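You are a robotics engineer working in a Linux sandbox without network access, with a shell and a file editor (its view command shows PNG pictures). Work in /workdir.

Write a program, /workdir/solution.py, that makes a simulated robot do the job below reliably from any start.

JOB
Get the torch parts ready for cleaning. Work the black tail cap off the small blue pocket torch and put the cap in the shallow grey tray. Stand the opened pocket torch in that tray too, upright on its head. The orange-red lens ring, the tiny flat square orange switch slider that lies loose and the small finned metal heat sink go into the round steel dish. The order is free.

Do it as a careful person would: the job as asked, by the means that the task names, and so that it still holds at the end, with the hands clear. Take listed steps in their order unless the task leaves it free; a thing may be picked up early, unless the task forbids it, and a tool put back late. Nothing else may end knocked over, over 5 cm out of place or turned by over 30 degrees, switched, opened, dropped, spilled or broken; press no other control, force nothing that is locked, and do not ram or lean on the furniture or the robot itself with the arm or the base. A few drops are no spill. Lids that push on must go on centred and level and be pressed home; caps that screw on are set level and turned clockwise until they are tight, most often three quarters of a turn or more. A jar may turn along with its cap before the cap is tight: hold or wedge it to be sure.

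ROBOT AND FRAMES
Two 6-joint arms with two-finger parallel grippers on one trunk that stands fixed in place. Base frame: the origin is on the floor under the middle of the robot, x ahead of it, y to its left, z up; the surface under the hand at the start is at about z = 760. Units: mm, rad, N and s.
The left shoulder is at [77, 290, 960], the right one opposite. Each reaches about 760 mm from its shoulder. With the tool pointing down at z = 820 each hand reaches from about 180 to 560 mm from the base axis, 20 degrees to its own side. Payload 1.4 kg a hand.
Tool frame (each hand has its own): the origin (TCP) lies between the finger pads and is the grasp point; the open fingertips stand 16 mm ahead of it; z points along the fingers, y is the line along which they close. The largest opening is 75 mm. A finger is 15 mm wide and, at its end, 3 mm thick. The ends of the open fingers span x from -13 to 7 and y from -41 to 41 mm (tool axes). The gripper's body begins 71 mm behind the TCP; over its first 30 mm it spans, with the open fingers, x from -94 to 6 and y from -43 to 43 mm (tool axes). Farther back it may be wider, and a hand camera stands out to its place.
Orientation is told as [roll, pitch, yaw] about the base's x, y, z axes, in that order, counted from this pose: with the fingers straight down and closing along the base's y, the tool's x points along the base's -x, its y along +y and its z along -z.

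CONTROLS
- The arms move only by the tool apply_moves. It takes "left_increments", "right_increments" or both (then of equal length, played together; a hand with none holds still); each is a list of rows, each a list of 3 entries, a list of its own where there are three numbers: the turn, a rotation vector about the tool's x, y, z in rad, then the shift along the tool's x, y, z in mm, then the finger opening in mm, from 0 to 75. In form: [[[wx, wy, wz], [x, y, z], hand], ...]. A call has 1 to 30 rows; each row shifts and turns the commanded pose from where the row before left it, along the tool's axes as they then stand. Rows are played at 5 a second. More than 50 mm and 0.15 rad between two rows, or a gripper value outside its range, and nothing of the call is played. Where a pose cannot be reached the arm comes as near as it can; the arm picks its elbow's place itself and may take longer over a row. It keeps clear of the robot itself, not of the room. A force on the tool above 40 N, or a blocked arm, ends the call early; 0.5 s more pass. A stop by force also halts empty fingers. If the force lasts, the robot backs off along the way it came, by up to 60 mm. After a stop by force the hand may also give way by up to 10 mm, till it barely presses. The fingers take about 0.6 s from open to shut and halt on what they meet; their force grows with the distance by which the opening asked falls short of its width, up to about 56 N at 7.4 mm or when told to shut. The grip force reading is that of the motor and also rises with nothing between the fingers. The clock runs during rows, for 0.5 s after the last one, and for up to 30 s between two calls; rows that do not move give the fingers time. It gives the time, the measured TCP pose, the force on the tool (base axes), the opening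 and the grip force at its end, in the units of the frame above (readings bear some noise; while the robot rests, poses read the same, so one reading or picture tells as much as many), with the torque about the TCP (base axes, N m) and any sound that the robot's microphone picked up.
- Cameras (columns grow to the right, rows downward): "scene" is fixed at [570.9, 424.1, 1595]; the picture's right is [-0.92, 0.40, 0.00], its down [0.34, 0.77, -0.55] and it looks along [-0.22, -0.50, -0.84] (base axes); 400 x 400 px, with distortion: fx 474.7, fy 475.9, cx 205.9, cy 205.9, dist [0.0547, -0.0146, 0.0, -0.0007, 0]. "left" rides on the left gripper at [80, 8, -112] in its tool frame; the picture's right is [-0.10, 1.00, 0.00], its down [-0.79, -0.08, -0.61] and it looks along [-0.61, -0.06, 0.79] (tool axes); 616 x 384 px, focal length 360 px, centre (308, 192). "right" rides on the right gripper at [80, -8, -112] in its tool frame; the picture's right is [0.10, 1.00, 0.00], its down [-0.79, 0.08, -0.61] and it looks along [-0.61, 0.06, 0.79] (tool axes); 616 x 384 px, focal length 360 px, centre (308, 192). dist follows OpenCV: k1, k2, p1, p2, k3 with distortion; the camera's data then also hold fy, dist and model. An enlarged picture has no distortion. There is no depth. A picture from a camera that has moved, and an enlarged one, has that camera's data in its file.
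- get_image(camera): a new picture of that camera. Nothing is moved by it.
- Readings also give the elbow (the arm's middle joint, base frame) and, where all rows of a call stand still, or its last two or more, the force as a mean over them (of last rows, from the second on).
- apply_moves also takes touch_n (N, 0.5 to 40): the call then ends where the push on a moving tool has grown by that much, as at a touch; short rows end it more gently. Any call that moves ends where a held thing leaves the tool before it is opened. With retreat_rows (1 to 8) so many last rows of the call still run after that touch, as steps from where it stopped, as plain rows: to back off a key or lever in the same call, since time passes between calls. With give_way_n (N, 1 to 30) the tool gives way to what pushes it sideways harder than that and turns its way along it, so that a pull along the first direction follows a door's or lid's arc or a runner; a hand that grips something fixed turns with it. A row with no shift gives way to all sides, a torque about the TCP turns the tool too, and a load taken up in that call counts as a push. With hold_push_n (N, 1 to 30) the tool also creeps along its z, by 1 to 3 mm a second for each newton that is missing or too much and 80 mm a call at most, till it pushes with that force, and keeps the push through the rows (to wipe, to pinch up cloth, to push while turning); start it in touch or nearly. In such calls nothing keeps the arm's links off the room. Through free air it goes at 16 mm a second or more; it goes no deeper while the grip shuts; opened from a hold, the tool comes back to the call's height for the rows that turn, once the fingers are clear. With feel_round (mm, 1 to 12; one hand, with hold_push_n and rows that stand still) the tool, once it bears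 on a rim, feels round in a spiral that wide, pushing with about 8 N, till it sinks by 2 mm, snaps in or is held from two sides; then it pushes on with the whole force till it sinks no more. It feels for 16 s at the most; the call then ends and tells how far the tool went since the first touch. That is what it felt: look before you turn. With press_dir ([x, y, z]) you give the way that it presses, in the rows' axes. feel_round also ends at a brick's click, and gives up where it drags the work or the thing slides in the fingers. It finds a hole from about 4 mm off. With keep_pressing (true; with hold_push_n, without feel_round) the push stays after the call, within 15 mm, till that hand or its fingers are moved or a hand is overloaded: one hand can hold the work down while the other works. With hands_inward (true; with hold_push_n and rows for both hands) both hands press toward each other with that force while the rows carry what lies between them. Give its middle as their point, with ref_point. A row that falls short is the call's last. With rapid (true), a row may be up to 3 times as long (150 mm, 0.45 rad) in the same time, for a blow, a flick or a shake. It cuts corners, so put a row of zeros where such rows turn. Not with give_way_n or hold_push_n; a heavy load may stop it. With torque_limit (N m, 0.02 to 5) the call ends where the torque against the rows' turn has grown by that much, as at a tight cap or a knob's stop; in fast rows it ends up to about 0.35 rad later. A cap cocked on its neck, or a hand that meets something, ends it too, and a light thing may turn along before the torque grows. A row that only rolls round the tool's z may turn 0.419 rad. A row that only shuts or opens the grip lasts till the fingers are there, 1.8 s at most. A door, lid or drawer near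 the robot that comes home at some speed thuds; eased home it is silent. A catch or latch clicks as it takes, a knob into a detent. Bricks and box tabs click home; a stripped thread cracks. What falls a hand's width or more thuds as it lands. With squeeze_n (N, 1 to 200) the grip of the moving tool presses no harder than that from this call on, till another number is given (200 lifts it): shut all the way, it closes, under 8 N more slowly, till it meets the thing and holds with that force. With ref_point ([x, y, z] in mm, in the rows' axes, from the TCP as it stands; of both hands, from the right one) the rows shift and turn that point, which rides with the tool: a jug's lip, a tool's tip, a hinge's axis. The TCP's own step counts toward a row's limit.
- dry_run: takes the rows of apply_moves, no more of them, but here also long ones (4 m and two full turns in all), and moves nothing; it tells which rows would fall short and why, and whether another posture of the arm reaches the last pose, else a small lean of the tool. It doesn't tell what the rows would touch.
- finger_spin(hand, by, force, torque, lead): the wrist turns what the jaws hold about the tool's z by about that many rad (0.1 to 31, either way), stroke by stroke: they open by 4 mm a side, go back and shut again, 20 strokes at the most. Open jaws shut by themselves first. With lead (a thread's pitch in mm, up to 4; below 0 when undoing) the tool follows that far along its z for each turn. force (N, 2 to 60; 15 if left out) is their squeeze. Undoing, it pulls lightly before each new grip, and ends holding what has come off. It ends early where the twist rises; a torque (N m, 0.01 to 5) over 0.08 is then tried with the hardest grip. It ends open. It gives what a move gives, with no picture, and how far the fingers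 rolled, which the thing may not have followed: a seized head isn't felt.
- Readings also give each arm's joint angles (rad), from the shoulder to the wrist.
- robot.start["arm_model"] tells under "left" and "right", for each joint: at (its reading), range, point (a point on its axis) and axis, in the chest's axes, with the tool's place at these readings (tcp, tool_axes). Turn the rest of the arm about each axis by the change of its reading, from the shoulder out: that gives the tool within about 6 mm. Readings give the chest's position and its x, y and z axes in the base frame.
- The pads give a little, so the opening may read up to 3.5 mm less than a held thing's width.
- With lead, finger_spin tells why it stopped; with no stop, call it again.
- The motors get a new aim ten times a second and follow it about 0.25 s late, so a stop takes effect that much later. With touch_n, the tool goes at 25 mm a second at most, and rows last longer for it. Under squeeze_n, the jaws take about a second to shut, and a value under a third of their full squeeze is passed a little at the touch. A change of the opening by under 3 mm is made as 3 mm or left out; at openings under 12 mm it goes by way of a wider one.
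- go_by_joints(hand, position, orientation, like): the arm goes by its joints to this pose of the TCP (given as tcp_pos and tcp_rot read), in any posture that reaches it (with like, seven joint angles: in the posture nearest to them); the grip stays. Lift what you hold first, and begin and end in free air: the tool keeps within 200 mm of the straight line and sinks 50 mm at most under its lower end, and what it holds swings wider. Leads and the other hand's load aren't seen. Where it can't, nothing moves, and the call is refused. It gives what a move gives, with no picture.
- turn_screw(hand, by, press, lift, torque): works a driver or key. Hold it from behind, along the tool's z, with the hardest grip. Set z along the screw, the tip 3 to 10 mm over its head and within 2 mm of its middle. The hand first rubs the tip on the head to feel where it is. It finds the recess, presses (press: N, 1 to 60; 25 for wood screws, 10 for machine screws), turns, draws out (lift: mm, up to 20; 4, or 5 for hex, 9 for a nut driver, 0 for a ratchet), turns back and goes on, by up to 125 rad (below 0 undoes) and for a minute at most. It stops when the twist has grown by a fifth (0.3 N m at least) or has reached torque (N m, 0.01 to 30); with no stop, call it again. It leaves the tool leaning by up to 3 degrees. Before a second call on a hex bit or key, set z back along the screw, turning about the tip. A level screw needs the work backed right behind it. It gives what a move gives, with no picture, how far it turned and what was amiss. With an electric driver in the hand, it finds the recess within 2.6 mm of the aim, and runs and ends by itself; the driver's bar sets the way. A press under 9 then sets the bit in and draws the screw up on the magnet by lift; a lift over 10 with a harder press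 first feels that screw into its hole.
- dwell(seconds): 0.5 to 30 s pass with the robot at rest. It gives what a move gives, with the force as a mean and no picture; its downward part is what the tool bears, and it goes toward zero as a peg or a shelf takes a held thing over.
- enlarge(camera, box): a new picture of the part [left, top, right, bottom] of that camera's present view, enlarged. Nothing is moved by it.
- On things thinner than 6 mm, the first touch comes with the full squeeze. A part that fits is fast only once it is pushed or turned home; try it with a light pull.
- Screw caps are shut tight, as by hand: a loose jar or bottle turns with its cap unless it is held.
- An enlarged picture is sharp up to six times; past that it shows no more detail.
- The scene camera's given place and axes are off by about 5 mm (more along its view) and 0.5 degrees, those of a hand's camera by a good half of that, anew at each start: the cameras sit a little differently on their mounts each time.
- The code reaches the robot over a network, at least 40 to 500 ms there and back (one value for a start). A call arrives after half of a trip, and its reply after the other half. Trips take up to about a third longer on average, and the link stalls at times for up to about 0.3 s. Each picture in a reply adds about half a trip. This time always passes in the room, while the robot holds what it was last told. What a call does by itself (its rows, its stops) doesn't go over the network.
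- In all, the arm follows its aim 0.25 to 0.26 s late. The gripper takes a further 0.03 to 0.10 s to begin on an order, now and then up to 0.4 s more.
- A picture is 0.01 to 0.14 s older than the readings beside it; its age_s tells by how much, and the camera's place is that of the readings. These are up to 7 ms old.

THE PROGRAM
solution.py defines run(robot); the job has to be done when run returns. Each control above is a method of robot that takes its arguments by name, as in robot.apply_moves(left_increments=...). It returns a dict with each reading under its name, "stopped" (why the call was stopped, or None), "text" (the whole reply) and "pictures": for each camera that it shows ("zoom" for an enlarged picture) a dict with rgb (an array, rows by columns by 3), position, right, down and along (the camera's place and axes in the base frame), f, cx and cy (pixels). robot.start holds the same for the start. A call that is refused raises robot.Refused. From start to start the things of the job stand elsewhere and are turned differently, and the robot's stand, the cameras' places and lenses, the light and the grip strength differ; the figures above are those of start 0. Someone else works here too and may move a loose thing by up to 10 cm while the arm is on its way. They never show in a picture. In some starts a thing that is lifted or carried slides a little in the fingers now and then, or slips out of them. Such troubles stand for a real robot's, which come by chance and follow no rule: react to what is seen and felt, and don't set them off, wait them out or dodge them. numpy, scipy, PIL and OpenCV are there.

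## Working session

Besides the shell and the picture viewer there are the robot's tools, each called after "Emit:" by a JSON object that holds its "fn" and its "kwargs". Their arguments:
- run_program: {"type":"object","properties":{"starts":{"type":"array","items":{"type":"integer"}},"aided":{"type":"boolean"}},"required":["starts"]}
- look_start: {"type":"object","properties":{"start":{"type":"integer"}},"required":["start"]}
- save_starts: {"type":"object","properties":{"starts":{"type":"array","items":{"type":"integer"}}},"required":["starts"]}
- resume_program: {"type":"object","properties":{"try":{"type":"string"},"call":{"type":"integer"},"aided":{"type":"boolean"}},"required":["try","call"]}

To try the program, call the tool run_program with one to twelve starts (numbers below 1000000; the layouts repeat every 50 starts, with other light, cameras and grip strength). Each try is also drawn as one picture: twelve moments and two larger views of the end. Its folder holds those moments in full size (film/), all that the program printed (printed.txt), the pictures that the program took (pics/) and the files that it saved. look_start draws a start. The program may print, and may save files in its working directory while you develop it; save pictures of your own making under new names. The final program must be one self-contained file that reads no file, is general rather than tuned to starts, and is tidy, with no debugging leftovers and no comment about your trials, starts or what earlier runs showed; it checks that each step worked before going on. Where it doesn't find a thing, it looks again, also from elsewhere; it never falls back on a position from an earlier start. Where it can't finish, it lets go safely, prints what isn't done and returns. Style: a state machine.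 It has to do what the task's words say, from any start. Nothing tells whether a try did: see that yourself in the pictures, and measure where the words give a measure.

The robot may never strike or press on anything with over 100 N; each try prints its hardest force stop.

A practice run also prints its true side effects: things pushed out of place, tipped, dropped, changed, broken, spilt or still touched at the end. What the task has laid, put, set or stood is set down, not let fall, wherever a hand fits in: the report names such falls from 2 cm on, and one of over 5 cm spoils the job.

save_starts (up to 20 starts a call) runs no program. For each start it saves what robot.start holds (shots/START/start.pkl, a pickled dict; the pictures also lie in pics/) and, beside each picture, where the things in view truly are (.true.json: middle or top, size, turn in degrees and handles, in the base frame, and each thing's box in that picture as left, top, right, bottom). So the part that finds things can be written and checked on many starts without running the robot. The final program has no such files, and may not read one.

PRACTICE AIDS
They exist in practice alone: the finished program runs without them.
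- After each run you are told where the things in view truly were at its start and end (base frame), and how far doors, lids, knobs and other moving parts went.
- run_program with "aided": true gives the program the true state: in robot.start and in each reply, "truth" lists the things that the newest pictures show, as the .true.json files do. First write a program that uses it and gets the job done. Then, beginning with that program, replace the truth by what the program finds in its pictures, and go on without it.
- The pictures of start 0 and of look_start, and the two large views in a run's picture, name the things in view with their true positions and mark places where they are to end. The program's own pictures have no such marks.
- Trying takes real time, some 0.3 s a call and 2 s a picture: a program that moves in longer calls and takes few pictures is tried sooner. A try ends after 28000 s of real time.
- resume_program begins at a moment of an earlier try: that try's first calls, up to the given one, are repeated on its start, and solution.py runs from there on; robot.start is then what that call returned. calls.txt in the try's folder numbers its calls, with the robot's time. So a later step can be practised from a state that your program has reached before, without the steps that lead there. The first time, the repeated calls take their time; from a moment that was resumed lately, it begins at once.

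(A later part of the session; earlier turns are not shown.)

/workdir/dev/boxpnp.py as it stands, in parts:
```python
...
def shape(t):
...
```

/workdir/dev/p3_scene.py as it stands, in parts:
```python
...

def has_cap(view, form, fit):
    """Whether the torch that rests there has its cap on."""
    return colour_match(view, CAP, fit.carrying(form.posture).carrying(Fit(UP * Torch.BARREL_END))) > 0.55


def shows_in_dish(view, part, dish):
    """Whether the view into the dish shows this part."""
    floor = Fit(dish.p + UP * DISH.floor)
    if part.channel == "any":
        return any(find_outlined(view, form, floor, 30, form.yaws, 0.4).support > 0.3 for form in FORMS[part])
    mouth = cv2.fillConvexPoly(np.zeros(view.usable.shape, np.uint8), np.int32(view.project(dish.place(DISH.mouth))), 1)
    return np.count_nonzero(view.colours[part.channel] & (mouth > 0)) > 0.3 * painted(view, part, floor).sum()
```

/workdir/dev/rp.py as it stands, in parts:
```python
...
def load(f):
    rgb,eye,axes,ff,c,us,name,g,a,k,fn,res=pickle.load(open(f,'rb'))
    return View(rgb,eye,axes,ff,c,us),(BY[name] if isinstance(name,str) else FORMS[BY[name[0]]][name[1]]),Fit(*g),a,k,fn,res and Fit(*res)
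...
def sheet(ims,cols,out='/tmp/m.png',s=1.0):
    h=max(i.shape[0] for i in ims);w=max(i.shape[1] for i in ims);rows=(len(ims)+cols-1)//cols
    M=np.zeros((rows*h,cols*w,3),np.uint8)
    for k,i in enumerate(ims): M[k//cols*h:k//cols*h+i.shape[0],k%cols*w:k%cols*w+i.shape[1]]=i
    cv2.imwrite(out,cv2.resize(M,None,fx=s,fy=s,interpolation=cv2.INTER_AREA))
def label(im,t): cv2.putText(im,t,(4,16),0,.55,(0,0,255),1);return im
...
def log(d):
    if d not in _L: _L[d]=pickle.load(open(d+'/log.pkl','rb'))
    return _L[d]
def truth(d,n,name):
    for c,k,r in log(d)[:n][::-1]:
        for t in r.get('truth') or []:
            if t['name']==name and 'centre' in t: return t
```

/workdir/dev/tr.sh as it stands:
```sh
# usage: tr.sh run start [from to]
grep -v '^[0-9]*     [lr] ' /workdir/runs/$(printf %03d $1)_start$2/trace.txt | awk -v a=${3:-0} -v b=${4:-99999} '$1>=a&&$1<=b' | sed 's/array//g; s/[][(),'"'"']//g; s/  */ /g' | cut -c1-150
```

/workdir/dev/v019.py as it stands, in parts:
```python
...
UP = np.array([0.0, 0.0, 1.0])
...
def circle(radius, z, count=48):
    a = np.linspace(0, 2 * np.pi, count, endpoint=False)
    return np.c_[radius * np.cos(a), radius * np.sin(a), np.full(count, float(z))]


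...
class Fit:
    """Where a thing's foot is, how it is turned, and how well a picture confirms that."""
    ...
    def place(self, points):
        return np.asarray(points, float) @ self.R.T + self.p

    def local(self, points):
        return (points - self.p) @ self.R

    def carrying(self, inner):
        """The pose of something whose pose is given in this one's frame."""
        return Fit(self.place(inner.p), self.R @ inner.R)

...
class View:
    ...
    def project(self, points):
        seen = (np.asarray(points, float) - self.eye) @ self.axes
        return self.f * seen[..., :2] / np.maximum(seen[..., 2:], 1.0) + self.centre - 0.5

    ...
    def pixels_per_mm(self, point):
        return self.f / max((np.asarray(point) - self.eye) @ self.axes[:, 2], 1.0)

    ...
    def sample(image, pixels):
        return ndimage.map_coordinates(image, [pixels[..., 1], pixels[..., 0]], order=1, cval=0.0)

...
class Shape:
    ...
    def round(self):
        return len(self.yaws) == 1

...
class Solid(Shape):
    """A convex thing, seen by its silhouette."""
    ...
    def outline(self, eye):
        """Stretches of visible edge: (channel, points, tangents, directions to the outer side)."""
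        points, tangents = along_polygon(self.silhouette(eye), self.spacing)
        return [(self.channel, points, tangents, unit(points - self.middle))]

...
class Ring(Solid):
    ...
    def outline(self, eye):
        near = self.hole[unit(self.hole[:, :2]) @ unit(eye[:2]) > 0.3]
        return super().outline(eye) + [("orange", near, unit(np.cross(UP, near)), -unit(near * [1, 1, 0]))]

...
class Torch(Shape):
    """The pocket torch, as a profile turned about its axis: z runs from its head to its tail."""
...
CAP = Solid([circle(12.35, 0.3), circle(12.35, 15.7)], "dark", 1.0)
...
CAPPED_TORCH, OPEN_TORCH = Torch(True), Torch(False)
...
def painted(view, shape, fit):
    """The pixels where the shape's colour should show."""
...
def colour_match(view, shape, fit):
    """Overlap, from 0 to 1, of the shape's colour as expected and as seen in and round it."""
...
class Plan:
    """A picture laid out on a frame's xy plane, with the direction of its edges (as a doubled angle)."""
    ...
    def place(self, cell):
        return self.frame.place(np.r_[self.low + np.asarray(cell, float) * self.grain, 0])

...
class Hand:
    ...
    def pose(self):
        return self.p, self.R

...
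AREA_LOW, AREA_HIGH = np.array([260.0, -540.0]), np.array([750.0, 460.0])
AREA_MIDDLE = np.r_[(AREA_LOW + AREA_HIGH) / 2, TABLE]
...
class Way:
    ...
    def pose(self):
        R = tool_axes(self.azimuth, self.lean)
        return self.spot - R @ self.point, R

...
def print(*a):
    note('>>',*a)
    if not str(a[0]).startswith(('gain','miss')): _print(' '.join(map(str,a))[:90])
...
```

Emit:
{"fn": "run_program", "kwargs": {"starts": [21,22,23,24,25,26], "aided": true}}

```text
start 21: the program ran to its end; ended at 801 s after 809 calls; force stops 0; side effects: none; picture: runs/020_start21/film.png
truly, at the start (base frame, mm): pocket torch middle [438.0, -107.0, 798.0], turned 75.0 degrees; parts tray top [521.0, -314.0, 764.0], turned 102.0 degrees; lens ring middle [466.0, -24.0, 765.0], turned -164.0 degrees; steel dish middle [572.0, 237.0, 781.0], turned 96.0 degrees; switch cap middle [409.0, 97.0, 761.0], turned 120.0 degrees; used heat sink middle [412.0, 324.0, 766.0], turned -94.0 degrees; torch tail cap middle [438.0, -107.0, 844.0], turned 75.0 degrees; parts tray middle [521.0, -314.0, 772.0], turned 102.0 degrees
truly, at the end (base frame, mm): pocket torch middle [525.0, -364.0, 802.0], turned 36.0 degrees; parts tray top [521.0, -314.0, 764.0], turned 102.0 degrees; lens ring middle [560.0, 238.0, 786.0], turned -125.0 degrees; steel dish middle [573.0, 237.0, 781.0], turned 96.0 degrees; used heat sink middle [573.0, 236.0, 776.0], turned 145.0 degrees; parts tray middle [521.0, -314.0, 772.0], turned 102.0 degrees; sponge middle [520.0, 650.0, 776.0]
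truly, parts that move: pocket torch switch slides from 0 (shut) to 6 (open) mm: -0 at the start, -0 to -0 on the way, -0 at the end; volume knob turns from 0 (shut) to 270 (open) degrees: 70 at the start, 70 to 70 on the way, 70 at the end; bass knob turns from -135 (shut) to 135 (open) degrees: -0 at the start, -0 to -0 on the way, -0 at the end; treble knob turns from -135 (shut) to 135 (open) degrees: 50 at the start, 50 to 50 on the way, 50 at the end; red clip jaw turns from 0 (shut) to 14 (open) degrees: -0 at the start, -0 to -0 on the way, -0 at the end; cell tester sliding contact slides from 0 (shut) to 12 (open) mm: 0 at the start, 0 to 0 on the way, 0 at the end; phone power button slides from 0 (shut) to 0 (open) mm: -0 at the start, -0 to -0 on the way, -0 at the end; phone volume down button slides from 0 (shut) to 0 (open) mm: -0 at the start, -0 to -0 on the way, -0 at the end
put: TEST DROP the tail cap at [ 454. -235.  934.]
search: the tail cap is not to be seen
put: TEST DROP the heat sink at [411. 322. 850.]
search: the tail cap is not to be seen

start 22: the program ran to its end; ended at 671 s after 506 calls; force stops 0; side effects: pocket torch tipped; pocket torch on the floor; pocket torch was dropped, not set down; picture: runs/020_start22/film.png
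truly, at the start (base frame, mm): pocket torch middle [530.0, 67.0, 798.0], turned -43.0 degrees; parts tray top [515.0, -285.0, 764.0], turned -92.0 degrees; lens ring middle [481.0, -38.0, 765.0], turned -111.0 degrees; steel dish middle [631.0, 55.0, 781.0], turned -112.0 degrees; switch cap middle [532.0, 252.0, 761.0], turned 162.0 degrees; used heat sink middle [424.0, 189.0, 766.0], turned -6.0 degrees; torch tail cap middle [530.0, 67.0, 844.0], turned -43.0 degrees; pocket torch switch middle [520.0, 56.0, 802.0], slid to -0.0 (shut 0.0, open 6.0); parts tray middle [515.0, -285.0, 772.0], turned -92.0 degrees
truly, at the end (base frame, mm): parts tray top [515.0, -285.0, 764.0], turned -92.0 degrees; lens ring middle [645.0, 46.0, 785.0], turned -126.0 degrees; steel dish middle [637.0, 52.0, 781.0], turned -110.0 degrees; switch cap middle [651.0, 41.0, 768.0], turned 157.0 degrees; used heat sink middle [631.0, 49.0, 773.0], turned -20.0 degrees; torch tail cap middle [511.0, -325.0, 772.0], turned -81.0 degrees; parts tray middle [515.0, -285.0, 772.0], turned -92.0 degrees
truly, parts that move: pocket torch switch slides from 0 (shut) to 6 (open) mm: -0 at the start, -0 to 5.2 on the way, 5.2 at the end; bass knob turns from -135 (shut) to 135 (open) degrees: -0 at the start, -0 to -0 on the way, -0 at the end; treble knob turns from -135 (shut) to 135 (open) degrees: 50 at the start, 50 to 50 on the way, 50 at the end; volume knob turns from 0 (shut) to 270 (open) degrees: 70 at the start, 70 to 70 on the way, 70 at the end; red clip jaw turns from 0 (shut) to 14 (open) degrees: -0 at the start, -0 to -0 on the way, -0 at the end; small black clip jaw turns from 0 (shut) to 14 (open) degrees: -0 at the start, -0 to -0 on the way, -0 at the end
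put: TEST DROP the opened pocket torch at [ 501. -170.  908.]
search: the opened pocket torch is not to be seen
put: TEST DROP the lens ring at [464. -33. 861.]
search: the opened pocket torch is not to be seen
not done: the opened pocket torch is not in the tray, or was not seen there

start 23: the program ran to its end; ended at 1477 s after 1243 calls; force stops 1, the hardest at 40 N; side effects: pocket torch tipped; picture: runs/020_start23/film.png
truly, at the start (base frame, mm): pocket torch middle [561.0, -52.0, 798.0], turned -82.0 degrees; parts tray top [435.0, -293.0, 764.0], turned 79.0 degrees; lens ring middle [416.0, -33.0, 765.0], turned -79.0 degrees; steel dish middle [568.0, 95.0, 781.0], turned -16.0 degrees; switch cap middle [391.0, 153.0, 761.0], turned -39.0 degrees; used heat sink middle [470.0, 233.0, 766.0], turned 168.0 degrees; parts tray middle [435.0, -293.0, 772.0], turned 79.0 degrees; torch tail cap middle [561.0, -52.0, 844.0], turned -82.0 degrees; pocket torch switch middle [546.0, -54.0, 802.0], slid to -0.0 (shut 0.0, open 6.0)
truly, at the end (base frame, mm): pocket torch middle [421.0, -8.0, 776.0], turned 57.0 degrees; parts tray top [435.0, -293.0, 764.0], turned 79.0 degrees; lens ring middle [582.0, 89.0, 788.0], turned -53.0 degrees; steel dish middle [570.0, 94.0, 781.0], turned -15.0 degrees; used heat sink middle [581.0, 89.0, 776.0], turned 158.0 degrees; torch tail cap middle [427.0, -334.0, 772.0], turned -112.0 degrees; parts tray middle [435.0, -293.0, 772.0], turned 79.0 degrees
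truly, parts that move: pocket torch switch slides from 0 (shut) to 6 (open) mm: -0 at the start, -0 to 4.2 on the way, 0.9 at the end; volume knob turns from 0 (shut) to 270 (open) degrees: 70 at the start, 70 to 70 on the way, 70 at the end; bass knob turns from -135 (shut) to 135 (open) degrees: -0 at the start, -0 to -0 on the way, -0 at the end; treble knob turns from -135 (shut) to 135 (open) degrees: 50 at the start, 50 to 50 on the way, 50 at the end; red clip jaw turns from 0 (shut) to 14 (open) degrees: -0 at the start, -0 to -0 on the way, -0 at the end; phone power button slides from 0 (shut) to 0 (open) mm: -0 at the start, -0 to -0 on the way, -0 at the end; cell tester sliding contact slides from 0 (shut) to 12 (open) mm: 0 at the start, 0 to 0 on the way, 0 at the end
hand_over: the right arm was stopped: stopped in row 2 (right hand): the held thing left t
take: the right arm was stopped: stopped in row 2 (right hand): the force on the tool pass
take: the right arm was stopped: stopped in row 3 (right hand): the arm was blocked (hand 
take: TEST DROP the opened pocket torch at [417. 112. 792.]
survey: the left arm was stopped: stopped in row 5 (left hand): the held thing left the to
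put: TEST DROP the switch slider at [393. 149. 851.]
search: the tail cap is not to be seen
take: the left arm was stopped: stopped in row 4 (left hand): the held thing left the tool
put: the opened pocket torch is not to be seen in the hand
put: the opened pocket torch is not to be seen in the hand
put: the opened pocket torch is not to be seen in the hand
put: the opened pocket torch is not to be seen in the hand
put: the opened pocket torch is not where it was
not done: the opened pocket torch is not in the tray, or was not seen there

start 24: the program ran to its end; ended at 438 s after 343 calls; force stops 0; side effects: pocket torch/cap tipped; picture: runs/020_start24/film.png
truly, at the start (base frame, mm): pocket torch middle [425.0, -109.0, 798.0], turned -17.0 degrees; parts tray top [470.0, -322.0, 764.0], turned 48.0 degrees; lens ring middle [412.0, 6.0, 765.0], turned -179.0 degrees; steel dish middle [585.0, -18.0, 781.0], turned -45.0 degrees; switch cap middle [589.0, 162.0, 761.0], turned 65.0 degrees; used heat sink middle [505.0, 240.0, 766.0], turned -95.0 degrees; torch tail cap middle [425.0, -109.0, 844.0], turned -17.0 degrees; pocket torch switch middle [421.0, -124.0, 802.0], slid to -0.0 (shut 0.0, open 6.0); parts tray middle [470.0, -322.0, 772.0], turned 48.0 degrees
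truly, at the end (base frame, mm): pocket torch middle [434.0, -345.0, 802.0], turned 132.0 degrees; parts tray top [470.0, -322.0, 764.0], turned 48.0 degrees; lens ring middle [599.0, -29.0, 794.0], turned -166.0 degrees; steel dish middle [586.0, -20.0, 781.0], turned -45.0 degrees; switch cap middle [581.0, -20.0, 768.0], turned 59.0 degrees; used heat sink middle [600.0, -29.0, 778.0], turned 64.0 degrees; pocket torch switch middle [445.0, -334.0, 808.0], slid to 1.5 (shut 0.0, open 6.0); parts tray middle [470.0, -322.0, 772.0], turned 48.0 degrees; tail cap spring middle [482.0, -314.0, 777.0], slid to -0.0 (shut 0.0, open 2.0); torch tail cap middle [482.0, -314.0, 772.0], turned -21.0 degrees
truly, parts that move: pocket torch switch slides from 0 (shut) to 6 (open) mm: -0 at the start, -0 to 1.7 on the way, 1.5 at the end; volume knob turns from 0 (shut) to 270 (open) degrees: 70 at the start, 70 to 70 on the way, 70 at the end; bass knob turns from -135 (shut) to 135 (open) degrees: -0 at the start, -0 to -0 on the way, -0 at the end; treble knob turns from -135 (shut) to 135 (open) degrees: 50 at the start, 50 to 50 on the way, 50 at the end; red clip jaw turns from 0 (shut) to 14 (open) degrees: -0 at the start, -0 to -0 on the way, -0 at the end; tail cap spring slides from 0 (shut) to 2 (open) mm: -0 at the start, -0 to -0 on the way, -0 at the end; small black clip jaw turns from 0 (shut) to 14 (open) degrees: -0 at the start, -0 to -0 on the way, -0 at the end
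take: the right arm was stopped: stopped in row 4 (right hand): the held thing left the to
put: TEST DROP the tail cap at [ 447. -361.  838.]
put: TEST DROP the heat sink at [549.   6. 881.]

start 25: the program ran to its end; ended at 723 s after 538 calls; force stops 0; side effects: none; picture: runs/020_start25/film.png
truly, at the start (base frame, mm): pocket torch middle [547.0, -176.0, 798.0], turned -161.0 degrees; parts tray top [397.0, -265.0, 764.0], turned -99.0 degrees; lens ring middle [418.0, -62.0, 765.0], turned 127.0 degrees; steel dish middle [412.0, 53.0, 781.0], turned 157.0 degrees; switch cap middle [420.0, 207.0, 761.0], turned -104.0 degrees; used heat sink middle [512.0, 333.0, 766.0], turned -97.0 degrees; parts tray middle [397.0, -265.0, 772.0], turned -99.0 degrees; torch tail cap middle [547.0, -176.0, 844.0], turned -161.0 degrees; pocket torch switch middle [542.0, -162.0, 802.0], slid to -0.0 (shut 0.0, open 6.0); stylus middle [620.0, -351.0, 764.0], turned 75.0 degrees; torch reflector middle [711.0, -207.0, 777.0], turned -58.0 degrees; treble knob middle [649.0, 102.0, 771.0], turned to 50.0 degrees (shut -135.0, open 135.0); bass knob middle [654.0, 83.0, 771.0], turned to -0.0 degrees (shut -135.0, open 135.0)
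truly, at the end (base frame, mm): pocket torch middle [367.0, -208.0, 802.0], turned 100.0 degrees; parts tray top [386.0, -252.0, 764.0], turned -95.0 degrees; lens ring middle [420.0, 46.0, 788.0], turned 149.0 degrees; steel dish middle [413.0, 52.0, 781.0], turned 157.0 degrees; switch cap middle [424.0, 49.0, 768.0], turned -123.0 degrees; used heat sink middle [417.0, 48.0, 776.0], turned -33.0 degrees; torch tail cap middle [382.0, -304.0, 772.0], turned -170.0 degrees; parts tray middle [386.0, -252.0, 772.0], turned -95.0 degrees; stylus middle [620.0, -351.0, 764.0], turned 75.0 degrees; block battery middle [605.0, -529.0, 768.0], turned 82.0 degrees
truly, parts that move: pocket torch switch slides from 0 (shut) to 6 (open) mm: -0 at the start, -0 to 6 on the way, 5.9 at the end; treble knob turns from -135 (shut) to 135 (open) degrees: 50 at the start, 50 to 50 on the way, 50 at the end; bass knob turns from -135 (shut) to 135 (open) degrees: -0 at the start, -0 to -0 on the way, -0 at the end; red clip jaw turns from 0 (shut) to 14 (open) degrees: -0 at the start, -0 to -0 on the way, -0 at the end; volume knob turns from 0 (shut) to 270 (open) degrees: 70 at the start, 70 to 70 on the way, 70 at the end; cell tester sliding contact slides from 0 (shut) to 12 (open) mm: 0 at the start, 0 to 0 on the way, 0 at the end; phone power button slides from 0 (shut) to 0 (open) mm: -0 at the start, -0 to -0 on the way, -0 at the end
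put: TEST DROP the opened pocket torch at [ 401. -230.  882.]
take: the right fingers shut to 20.2 mm instead of 26
take: the right fingers shut to 37.2 mm instead of 26
take: TEST DROP the heat sink at [513. 333. 804.]

start 26: the program ran to its end; ended at 419 s after 328 calls; force stops 0; side effects: none; picture: runs/020_start26/film.png
truly, at the start (base frame, mm): pocket torch middle [456.0, -50.0, 798.0], turned -85.0 degrees; parts tray top [542.0, -222.0, 764.0], turned -104.0 degrees; lens ring middle [447.0, 21.0, 765.0], turned 75.0 degrees; steel dish middle [575.0, 68.0, 781.0], turned 8.0 degrees; switch cap middle [396.0, 294.0, 761.0], turned 140.0 degrees; used heat sink middle [479.0, 166.0, 766.0], turned 178.0 degrees; torch tail cap middle [456.0, -50.0, 844.0], turned -85.0 degrees; pocket torch switch middle [441.0, -51.0, 802.0], slid to -0.0 (shut 0.0, open 6.0); parts tray middle [542.0, -222.0, 772.0], turned -104.0 degrees
truly, at the end (base frame, mm): pocket torch middle [557.0, -179.0, 802.0], turned -103.0 degrees; parts tray top [542.0, -217.0, 764.0], turned -104.0 degrees; lens ring middle [590.0, 64.0, 788.0], turned 35.0 degrees; steel dish middle [587.0, 64.0, 781.0], turned -13.0 degrees; used heat sink middle [594.0, 66.0, 775.0], turned 136.0 degrees; torch tail cap middle [520.0, -262.0, 772.0], turned -114.0 degrees; parts tray middle [542.0, -217.0, 772.0], turned -104.0 degrees; pocket torch switch middle [543.0, -176.0, 806.0], slid to -0.0 (shut 0.0, open 6.0)
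truly, parts that move: pocket torch switch slides from 0 (shut) to 6 (open) mm: -0 at the start, -0 to -0 on the way, -0 at the end; volume knob turns from 0 (shut) to 270 (open) degrees: 70 at the start, 70 to 70 on the way, 70 at the end; bass knob turns from -135 (shut) to 135 (open) degrees: -0 at the start, -0 to -0 on the way, -0 at the end; red clip jaw turns from 0 (shut) to 14 (open) degrees: -0 at the start, -0 to -0 on the way, -0 at the end; treble knob turns from -135 (shut) to 135 (open) degrees: 50 at the start, 50 to 50 on the way, 50 at the end; small black clip jaw turns from 0 (shut) to 14 (open) degrees: -0 at the start, -0 to -0 on the way, -0 at the end
put: TEST DROP the lens ring at [506.  81. 915.]
```

```bash
cd /workdir/dev; sh tr.sh 20 23 | grep -E '==|>>|capmatch| way|see torch|see cap' | grep -vE '>> (gain|miss)|twist_cap|pull_cap' | cut -c1-120 | awk 'NR<=95'
```

```text
0 == prepare pocket torch
2 == survey pocket torch
14 see torch 562.9 -52.3 759.9 d 57.9 -12.3 -0.1 0.1 0.2 0 0.82
14 capmatch 0.83
16 == take pocket torch
16 way right 562.9 -52.3 759.9 az 26 0 lean 30 op 75 gap 53 24 0
18 see torch 564.5 -50.3 755.8 d 1.5 2. -4.1 1.4 1.1 0 0.86
20 see torch 564.3 -51.4 758.5 d -0.1 -1.1 2.7 0.8 0.6 0 0.86
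26 see torch 564.5 -51.7 759. d 0.2 -0.3 0.5 0.7 0.8 0 0.83
28 == hand_over pocket torch
29 >> hand_over: the right arm was stopped: stopped in row 2 right hand: the held thing left the tool; the commanded pos
29 == recover pocket torch
31 == survey pocket torch
42 see torch None
42 see torch1 573.2 -130.5 759.9 d 68.2 -90.5 -0.1 0. -0.3 -80 0.87
42 capmatch 0.40
44 see cap None
44 see cap1 None
45 see cap None
45 see cap1 None
46 see cap None
46 see cap1 None
47 see cap None
47 see cap1 None
48 see cap None
48 see cap1 687.9 -79.2 760. d -4.1 23.8 0. 0.1 0. 5 0.55
49 see cap None
49 see cap1 None
62 capmatch 0.41
63 see cap None
63 see cap1 None
64 see cap None
64 see cap1 None
65 see cap None
65 see cap1 None
66 see cap None
66 see cap1 None
67 see cap None
67 see cap1 None
68 see cap None
68 see cap1 None
68 == search tail cap
71 see cap None
71 see cap1 513.9 -212.7 758.9 d -6.1 -0.7 -1.1 -7. 1. -8 0.52
72 see cap None
72 see cap1 475.4 276.8 720.5 d 23.4 35.8 -39.5 -2.8 0.1 166 0.48
73 see cap None
73 see cap1 None
74 see cap None
74 see cap1 None
75 see cap None
75 see cap1 610.9 -46.6 796.3 d -49.1 -9.6 36.3 3.5 -9. 116 0.46
76 see cap None
76 see cap1 675.7 -89.6 760.9 d 6.7 -3.6 0.9 -1.2 8.2 106 0.48
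79 see cap None
79 see cap1 None
80 see cap None
80 see cap1 None
81 see cap None
81 see cap1 None
82 see cap None
82 see cap1 None
83 see cap None
83 see cap1 None
84 see cap None
84 see cap1 None
87 see cap 575.6 -149.6 754. d 4.6 9.4 -6. 23.5 -11.5 8 0.68
87 see cap1 582.6 -147. 743.6 d 11.6 12. -16.4 -1.3 0.6 98 0.82
88 == take tail cap
88 way right 582.6 -147. 743.6 az 8 -8 lean 30 op 40 gap -15 15 0
91 see cap1 586.8 -164.9 741.4 d 4.2 -17.9 -2.2 4.6 -7.5 113 0.56
93 see cap1 589.3 -168. 755.6 d 2.5 -3.1 14.2 0.7 -4.8 103 0.86
98 >> take: the right arm was stopped: stopped in row 2 right hand: the force on the tool passed its limit at 40 N the r
98 == recover tail cap
100 == survey tail cap
112 see torch None
112 see torch1 607. -121.8 760. d 102. -81.8 -0. 0. -0. -88 0.87
112 capmatch 0.40
114 see cap None
114 see cap1 None
115 see cap None
115 see cap1 None
116 see cap None
116 see cap1 None
117 see cap None
117 see cap1 687.9 -79.2 760. d -4.1 23.8 0. 0.1 0. 5 0.54
118 see cap None
118 see cap1 None
119 see cap None
119 see cap1 None
132 capmatch 0.40
133 see cap None
133 see cap1 None
134 see cap None
134 see cap1 None
```

```bash
cd /workdir/dev; cat > t.py <<'E'
from rp import *
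ims=[]
for f in ['020_start23/dbg/042_torch1','020_start23/dbg/112_torch1']+[x[14:-4] for x in sorted(glob.glob('/workdir/runs/019_start23/dbg/*_torch.pkl'))[-1:]]+[x[14:-4] for x in sorted(glob.glob('/workdir/runs/020_start2[345]/dbg/*_torch1.pkl')) if load(x)[6] and load(x)[0].rgb.shape[1]>616][2::3][:5]:
    v,sh,g,a,k,fn,res=load('/workdir/runs/'+f+'.pkl')
    c=v.project(res.place(sh.middle));r=65*v.pixels_per_mm(res.p);Z=150/r
    M=np.array([[Z,0,150-Z*c[0]],[0,Z,150-Z*c[1]]]);im=cv2.warpAffine((255*np.clip(v.rgb[:,:,::-1]/200,0,1)**.7).astype(np.uint8),M,(300,300),flags=cv2.INTER_CUBIC)
    cap=res.carrying(sh.posture).carrying(Fit(UP*76))
    for ch,P,T,O in CAP.outline(cap.local(v.eye)):
        for u in v.project(cap.place(P))[::2]: cv2.circle(im,tuple(np.int32((M@np.r_[u,1])*8).tolist()),6,(0,255,0),-1,shift=3)
    ims.append(label(im,f[4:]+' %.2f'%colour_match(v,CAP,cap)))
sheet(ims,4)
E
python3 t.py; sh tr.sh 20 23 | grep -E '==|>>|capmatch| way' | grep -vE '>> (gain|miss)|twist_cap|pull_cap|survey|recover' | cut -c1-110 | awk 'NR>=14'
```

```text
132 capmatch 0.40
138 == search tail cap
158 == take tail cap
158 way right 608.8 -140.4 747.1 az 1 -15 lean 30 op 40 gap -15 15 0
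167 >> take: the right arm was stopped: stopped in row 3 right hand: the arm was blocked hand on something out
181 capmatch 0.41
201 capmatch 0.41
207 == take opened pocket torch
207 way right 628.3 -136.6 760. az 40 24 lean 35 op 75 gap 15 26 45
223 == lay_aside opened pocket torch
223 way right 420. 60. 760. az 105 60 lean 35 op 49 gap 18 None
243 capmatch 0.53
263 capmatch 0.53
269 == take opened pocket torch
269 way left 416.2 103.5 759.9 az -79 -50 lean 0 op 60 gap 43 35 0
290 >> take: TEST DROP the opened pocket torch at 417. 112. 792.
350 == take switch slider
350 way left 393.7 152.7 759.9 az -38 -14 lean 15 op 34 gap 60 9 0
362 == put switch slider
362 way left 573.5 92.9 766.5 az -22 0 lean 25 op 17 gap 14 None
365 >> put: TEST DROP the switch slider at 393. 149. 851.
404 == take switch slider
404 way left 394.1 149.9 759.8 az -74 -49 lean 15 op 34 gap 56 9 0
416 == put switch slider
416 way left 577.2 91.4 766.5 az -52 -30 lean 30 op 17 gap 13 None
468 == take heat sink
468 way left 473.3 233.1 760. az -12 -3 lean 15 op 45 gap 48 20 0
480 == put heat sink
480 way left 567.3 94.7 766.5 az -22 0 lean 25 op 28 gap 9 None
544 == take lens ring
544 way left 418.3 -33.5 760. az -45 -2 lean 15 op 75 gap 66 50 0
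556 == put lens ring
556 way left 574.7 91.7 766.5 az -22 0 lean 25 op 59 gap 4 None
624 == search tail cap
690 >> search: the tail cap is not to be seen
743 == search opened pocket torch
752 == take opened pocket torch
752 way left 475.6 350.4 765.7 az 45 38 lean 0 op 60 gap 93 35 0
763 >> take: the left arm was stopped: stopped in row 4 left hand: the held thing left the tool; the commanded
819 == search opened pocket torch
828 == take opened pocket torch
828 way left 485.7 310.2 757.8 az 69 68 lean 0 op 60 gap 85 35 0
839 == take_barrel opened pocket torch
839 way right 427.2 -336. 764. az -6 0 lean 30 op 60 gap 35 None
852 == put opened pocket torch
852 way right 427.2 -336. 764. az -6 0 lean 30 op 60 gap 33 None
859 >> put: the opened pocket torch is not to be seen in the hand
913 == put opened pocket torch
913 way right 446. -248. 764. az 8 0 lean 30 op 60 gap 34 None
917 >> put: the opened pocket torch is not to be seen in the hand
971 == put opened pocket torch
971 way right 436.6 -292. 764. az 1 0 lean 30 op 60 gap 54 None
978 >> put: the opened pocket torch is not to be seen in the hand
1035 == put opened pocket torch
1035 way right 427.2 -336. 764. az -36 -30 lean 30 op 60 gap 35 None
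1039 >> put: the opened pocket torch is not to be seen in the hand
1096 == put opened pocket torch
1096 way right 427.2 -336. 764. az 24 30 lean 30 op 60 gap 34 None
1111 >> put: the opened pocket torch is not where it was
1127 capmatch 0.83
1137 == take pocket torch
1137 way right 410. -344.6 760. az -7 0 lean 30 op 75 gap 44 24 0
1145 == hand_over pocket torch
1160 == face_cap pocket torch
1196 == put tail cap
1196 way right 427.2 -336. 764. az -6 0 lean 10 op 44 gap 18 None
1208 == lay_aside opened pocket torch
1208 way left 420. 0. 760. az -40 0 lean 0 op 59 gap 59 None
1241 == finish opened pocket torch
1243 >> not done: the opened pocket torch is not in the tray or was not seen there
```

View /tmp/m.png

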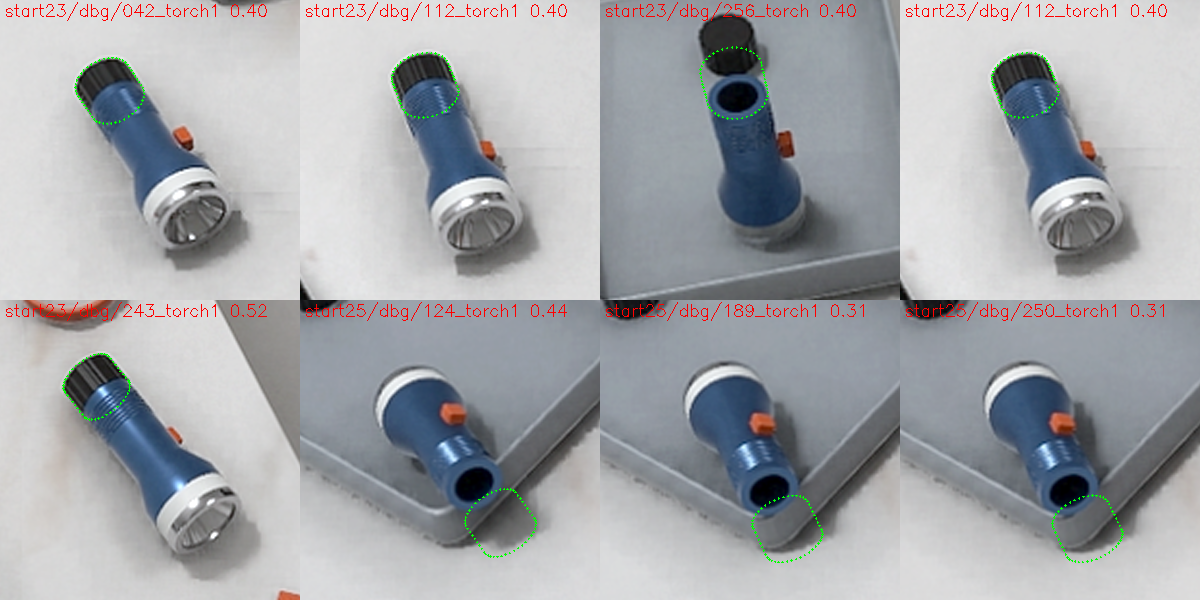

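```bash
cd /workdir/dev; python3 - <<'E'
s=open('p3_scene.py').read()
a=s.index('def has_cap(');b=s.index('def shows_in_dish(')
s=s[:a]+'''def cap_darkness(view, torch):
    """How much is dark of the place that only the cap would darken, on the tail of a torch in this pose."""
    tail = torch.carrying(Fit(UP * Torch.BARREL_END))
    bore = Solid([circle(Torch.BORE + 1, 0)], "dark", 1.0)
    place = painted(view, CAP, tail) & ~painted(view, CAPPED_TORCH, torch) & ~painted(view, bore, tail)
    return np.count_nonzero(view.colours["dark"] & place) / max(np.count_nonzero(place), 1)


'''+s[b:]
open('p3_scene.py','w').write(s)
E
cat > t.py <<'E'
from rp import *
from collections import defaultdict
R=defaultdict(set)
for x in sorted(glob.glob('/workdir/runs/0[12][890]_*/dbg/*_torch*.pkl')):
    v,sh,g,a,k,fn,res=load(x)
    if res is None or v.rgb.shape[1]<=616 or res.support<0: continue
    n=int(x.split('/')[-1].split('_')[0]);d=x.split('/dbg')[0]
    t,c=truth(d,n,'pocket torch'),truth(d,n,'torch tail cap')
    on=c is not None and abs(np.linalg.norm(np.subtract(t['centre'],c['centre']))-46)<2.5
    R[on,sh is not sh.thing].add((round(cap_darkness(v,res.carrying(sh.posture)),2),d[-11:]))
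for k,v in R.items(): print('capped,lying',k,sorted(v)[:6] if k[0] else sorted(v)[-6:])
E
python3 t.py; sh tr.sh 20 21 | grep -E '==|>>| way|see cap' | grep -vE '>> (gain|miss)|twist_cap|pull_cap|recover|None' | cut -c1-110 | awk 'NR>=6' | grep -vE ' 0\.[456][0-9]?$' | head -70
```

```text
capped,lying (np.True_, False) [(np.float64(0.73), '018_start18'), (np.float64(0.77), '018_start15'), (np.float64(0.77), '019_start15'), (np.float64(0.78), '019_start21'), (np.float64(0.78), '019_start23'), (np.float64(0.78), '019_start24')]
capped,lying (np.False_, False) [(np.float64(0.1), '018_start15'), (np.float64(0.1), '019_start15'), (np.float64(0.11), '019_start15'), (np.float64(0.44), '018_start18'), (np.float64(0.5), '019_start23'), (np.float64(0.51), '019_start23')]
capped,lying (np.True_, True) [(np.float64(0.76), '020_start23'), (np.float64(0.78), '020_start23'), (np.float64(0.8), '020_start23'), (np.float64(0.85), '018_start18'), (np.float64(0.86), '018_start18'), (np.float64(0.86), '020_start23')]
capped,lying (np.False_, True) [(np.float64(0.37), '020_start25'), (np.float64(0.38), '020_start25'), (np.float64(0.39), '020_start25'), (np.float64(0.4), '020_start25'), (np.float64(0.41), '020_start25'), (np.float64(0.42), '020_start25')]
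45 == face_cap pocket torch
78 == put tail cap
82 >> put: TEST DROP the tail cap at 454. -235. 934.
84 == survey tail cap
130 == take_barrel opened pocket torch
141 == put opened pocket torch
155 == survey opened pocket torch
200 == search tail cap
266 >> search: the tail cap is not to be seen
266 == survey tail cap
309 == take switch slider
309 way left 399.8 98.9 759.9 az -58 -28 lean 15 op 34 gap 62 9 0
323 == put switch slider
338 == survey switch slider
382 == take heat sink
382 way left 400.6 327.2 760. az -2 -7 lean 15 op 47 gap 55 22 0
394 == put heat sink
397 >> put: TEST DROP the heat sink at 411. 322. 850.
399 == survey heat sink
443 == take heat sink
443 way left 398.2 331.8 760. az 80 75 lean 15 op 45 gap 70 20 0
455 == put heat sink
470 == survey heat sink
527 == take lens ring
527 way left 458.3 -22.2 760. az -45 -6 lean 20 op 75 gap 74 50 0
547 == put lens ring
562 == survey lens ring
619 == search tail cap
685 >> search: the tail cap is not to be seen
685 == survey tail cap
741 == search tail cap
806 see cap1 549.5 -233.4 762.6 d 43.5 -38.4 2.6 -12.7 -6.9 19 0.8
807 == finish tail cap
```

```bash
cd /workdir/dev; cat > path.py <<'E'
from rp import *
d=f'/workdir/runs/{int(sys.argv[1]):03d}_start{sys.argv[2]}';name=sys.argv[3];a,b=map(int,sys.argv[4:6]);last=None
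for n,(c,k,r) in enumerate(log(d),1):
    t=[t for t in r.get('truth') or [] if t['name']==name and 'centre' in t]
    if a<=n<=b and t and t[0]['centre']!=last: last=t[0]['centre'];print(n,r.get('clock'),last,t[0].get('tilt'),end=' | ')
print()
E
sh tr.sh 20 21 | grep DROP; python3 path.py 20 21 'torch tail cap' 70 900;  sh tr.sh 20 22 | grep DROP; python3 path.py 20 22 'pocket torch' 95 900; sh tr.sh 20 24 | grep -E 'DROP|== (take|put|lay|search)|>> [a-z]*:'; python3 path.py 20 24 'used heat sink' 0 900;  sh tr.sh 20 26 | grep -E 'DROP|== (take|put|lay|search)' | tail -5;python3 path.py 20 26 'lens ring' 0 900
```

```text
82 >> put: TEST DROP the tail cap at 454. -235. 934.
397 >> put: TEST DROP the heat sink at 411. 322. 850.
70 103.5 [432.0, -74.0, 918.0] 42 | 74 107.7 [433.0, -74.0, 918.0] 41 | 75 112.2 [433.0, -72.0, 917.0] 42 | 76 113.4 [432.0, -81.0, 928.0] 43 | 77 114.7 [423.0, -102.0, 955.0] 42 | 79 117.2 [423.0, -102.0, 956.0] 42 | 80 120.5 [455.0, -233.0, 928.0] 22 | 
117 >> put: TEST DROP the opened pocket torch at 501. -170. 908.
347 >> put: TEST DROP the lens ring at 464. -33. 861.
95 None [452.0, 48.0, 875.0] 44 | 97 146.6 [452.0, 49.0, 907.0] 43 | 98 148.3 [455.0, -42.0, 878.0] 45 | 109 163.5 [455.0, -43.0, 878.0] 45 | 111 165.2 [454.0, -43.0, 878.0] 45 | 112 166.4 [454.0, -43.0, 877.0] 45 | 114 173.9 [454.0, -42.0, 877.0] 45 | 115 177.2 [500.0, -163.0, 870.0] 11 | 116 178.2 [562.0, -66.0, 776.0] 95 | 117 179.5 [565.0, -66.0, 775.0] 95 | 118 180.7 [564.0, -66.0, 775.0] 95 | 144 218.5 [559.0, -67.0, 776.0] 95 | 145 219.9 [555.0, -68.0, 800.0] 97 | 146 222.0 [526.0, -119.0, 888.0] 97 | 147 225.7 [415.0, 21.0, 840.0] 95 | 148 227.1 [420.0, 24.0, 792.0] 95 | 149 228.2 [420.0, 24.0, 778.0] 95 | 150 229.8 [422.0, 27.0, 776.0] 94 | 151 231.5 [424.0, 29.0, 775.0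] 94 | 152 233.1 [451.0, 9.0, 88.0] 40 | 153 234.6 [1011.0, 47.0, 16.0] 95 | 154 236.4 [1011.0, 46.0, 16.0] 95 | 
16 == take pocket torch
24 >> take: the right arm was stopped: stopped in row 4 right hand: the held thing left the tool; the commanded pose is now the measured one
39 == take pocket torch
50 == lay_aside pocket torch
71 == take pocket torch
118 == put tail cap
124 >> put: TEST DROP the tail cap at 447. -361. 838.
142 == take_barrel opened pocket torch
156 == put opened pocket torch
184 == take switch slider
195 == put switch slider
226 == take heat sink
237 == put heat sink
243 >> put: TEST DROP the heat sink at 549. 6. 881.
287 == search heat sink
290 == take lens ring
302 == put lens ring
1 None [505.0, 240.0, 766.0] 0 | 236 317.7 [505.0, 239.0, 767.0] 0 | 237 319.1 [507.0, 239.0, 798.0] 0 | 238 321.8 [507.0, 239.0, 885.0] 0 | 239 324.3 [523.0, 27.0, 920.0] 16 | 241 325.8 [554.0, 3.0, 873.0] 20 | 242 327.4 [591.0, -22.0, 780.0] 90 | 309 412.6 [592.0, -23.0, 780.0] 90 | 311 414.5 [596.0, -26.0, 778.0] 90 | 312 416.1 [600.0, -29.0, 778.0] 90 | 
230 == put lens ring
234 >> put: TEST DROP the lens ring at 506. 81. 915.
272 == search lens ring
278 == take lens ring
291 == put lens ring
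1 None [447.0, 21.0, 765.0] 0 | 229 310.0 [445.0, 18.0, 766.0] 0 | 230 311.4 [446.0, 18.0, 795.0] 1 | 231 313.4 [446.0, 19.0, 880.0] 1 | 232 314.8 [509.0, 81.0, 902.0] 9 | 233 316.9 [518.0, 77.0, 785.0] 73 | 290 379.1 [522.0, 74.0, 784.0] 59 | 291 380.5 [520.0, 75.0, 812.0] 58 | 292 382.8 [521.0, 75.0, 899.0] 59 | 293 386.0 [538.0, 118.0, 920.0] 64 | 295 388.0 [593.0, 72.0, 885.0] 75 | 296 389.0 [591.0, 69.0, 873.0] 74 | 298 390.8 [591.0, 66.0, 827.0] 73 | 299 391.8 [590.0, 66.0, 814.0] 73 | 300 393.4 [593.0, 65.0, 806.0] 74 | 301 395.0 [594.0, 64.0, 806.0] 72 | 302 396.5 [590.0, 64.0, 788.0] 8 | 
```

```bash
cd /workdir/dev; cat > t.py <<'E'
from rp import *
ims=[cv2.resize(cv2.imread('/workdir/runs/020_start21/dbg/806_cap1.jpg'),(500,312))]
def edge_room(view):
    plan=Plan(view,Fit(AREA_MIDDLE),(AREA_HIGH-AREA_LOW)/2,4.0)
    g=view.sample(cv2.GaussianBlur(view.grey,(0,0),2),plan.pixels)
    return g
for d in ['020_start22','019_start15','019_start19','019_start21','019_start23','019_start24','019_start25','019_start26','018_start17','018_start18']:
    f=[x for x in sorted(glob.glob(f'/workdir/runs/{d}/dbg/*_torch.pkl'))][0]
    v=load(f)[0];g=edge_room(v);im=cv2.cvtColor(np.uint8(np.clip(g,0,255)),cv2.COLOR_GRAY2BGR);im[g<100]//=np.uint8([1,2,2])
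    im=cv2.resize(np.ascontiguousarray(im.transpose(1,0,2)),None,fx=2,fy=2)
    for x in (400,500,600): cv2.line(im,(0,(x-260)//2),(500,(x-260)//2),(0,200,0))
    ims.append(label(im,d))
sheet(ims,3,s=0.9)
E
python3 t.py
```

```text
(no output)
```

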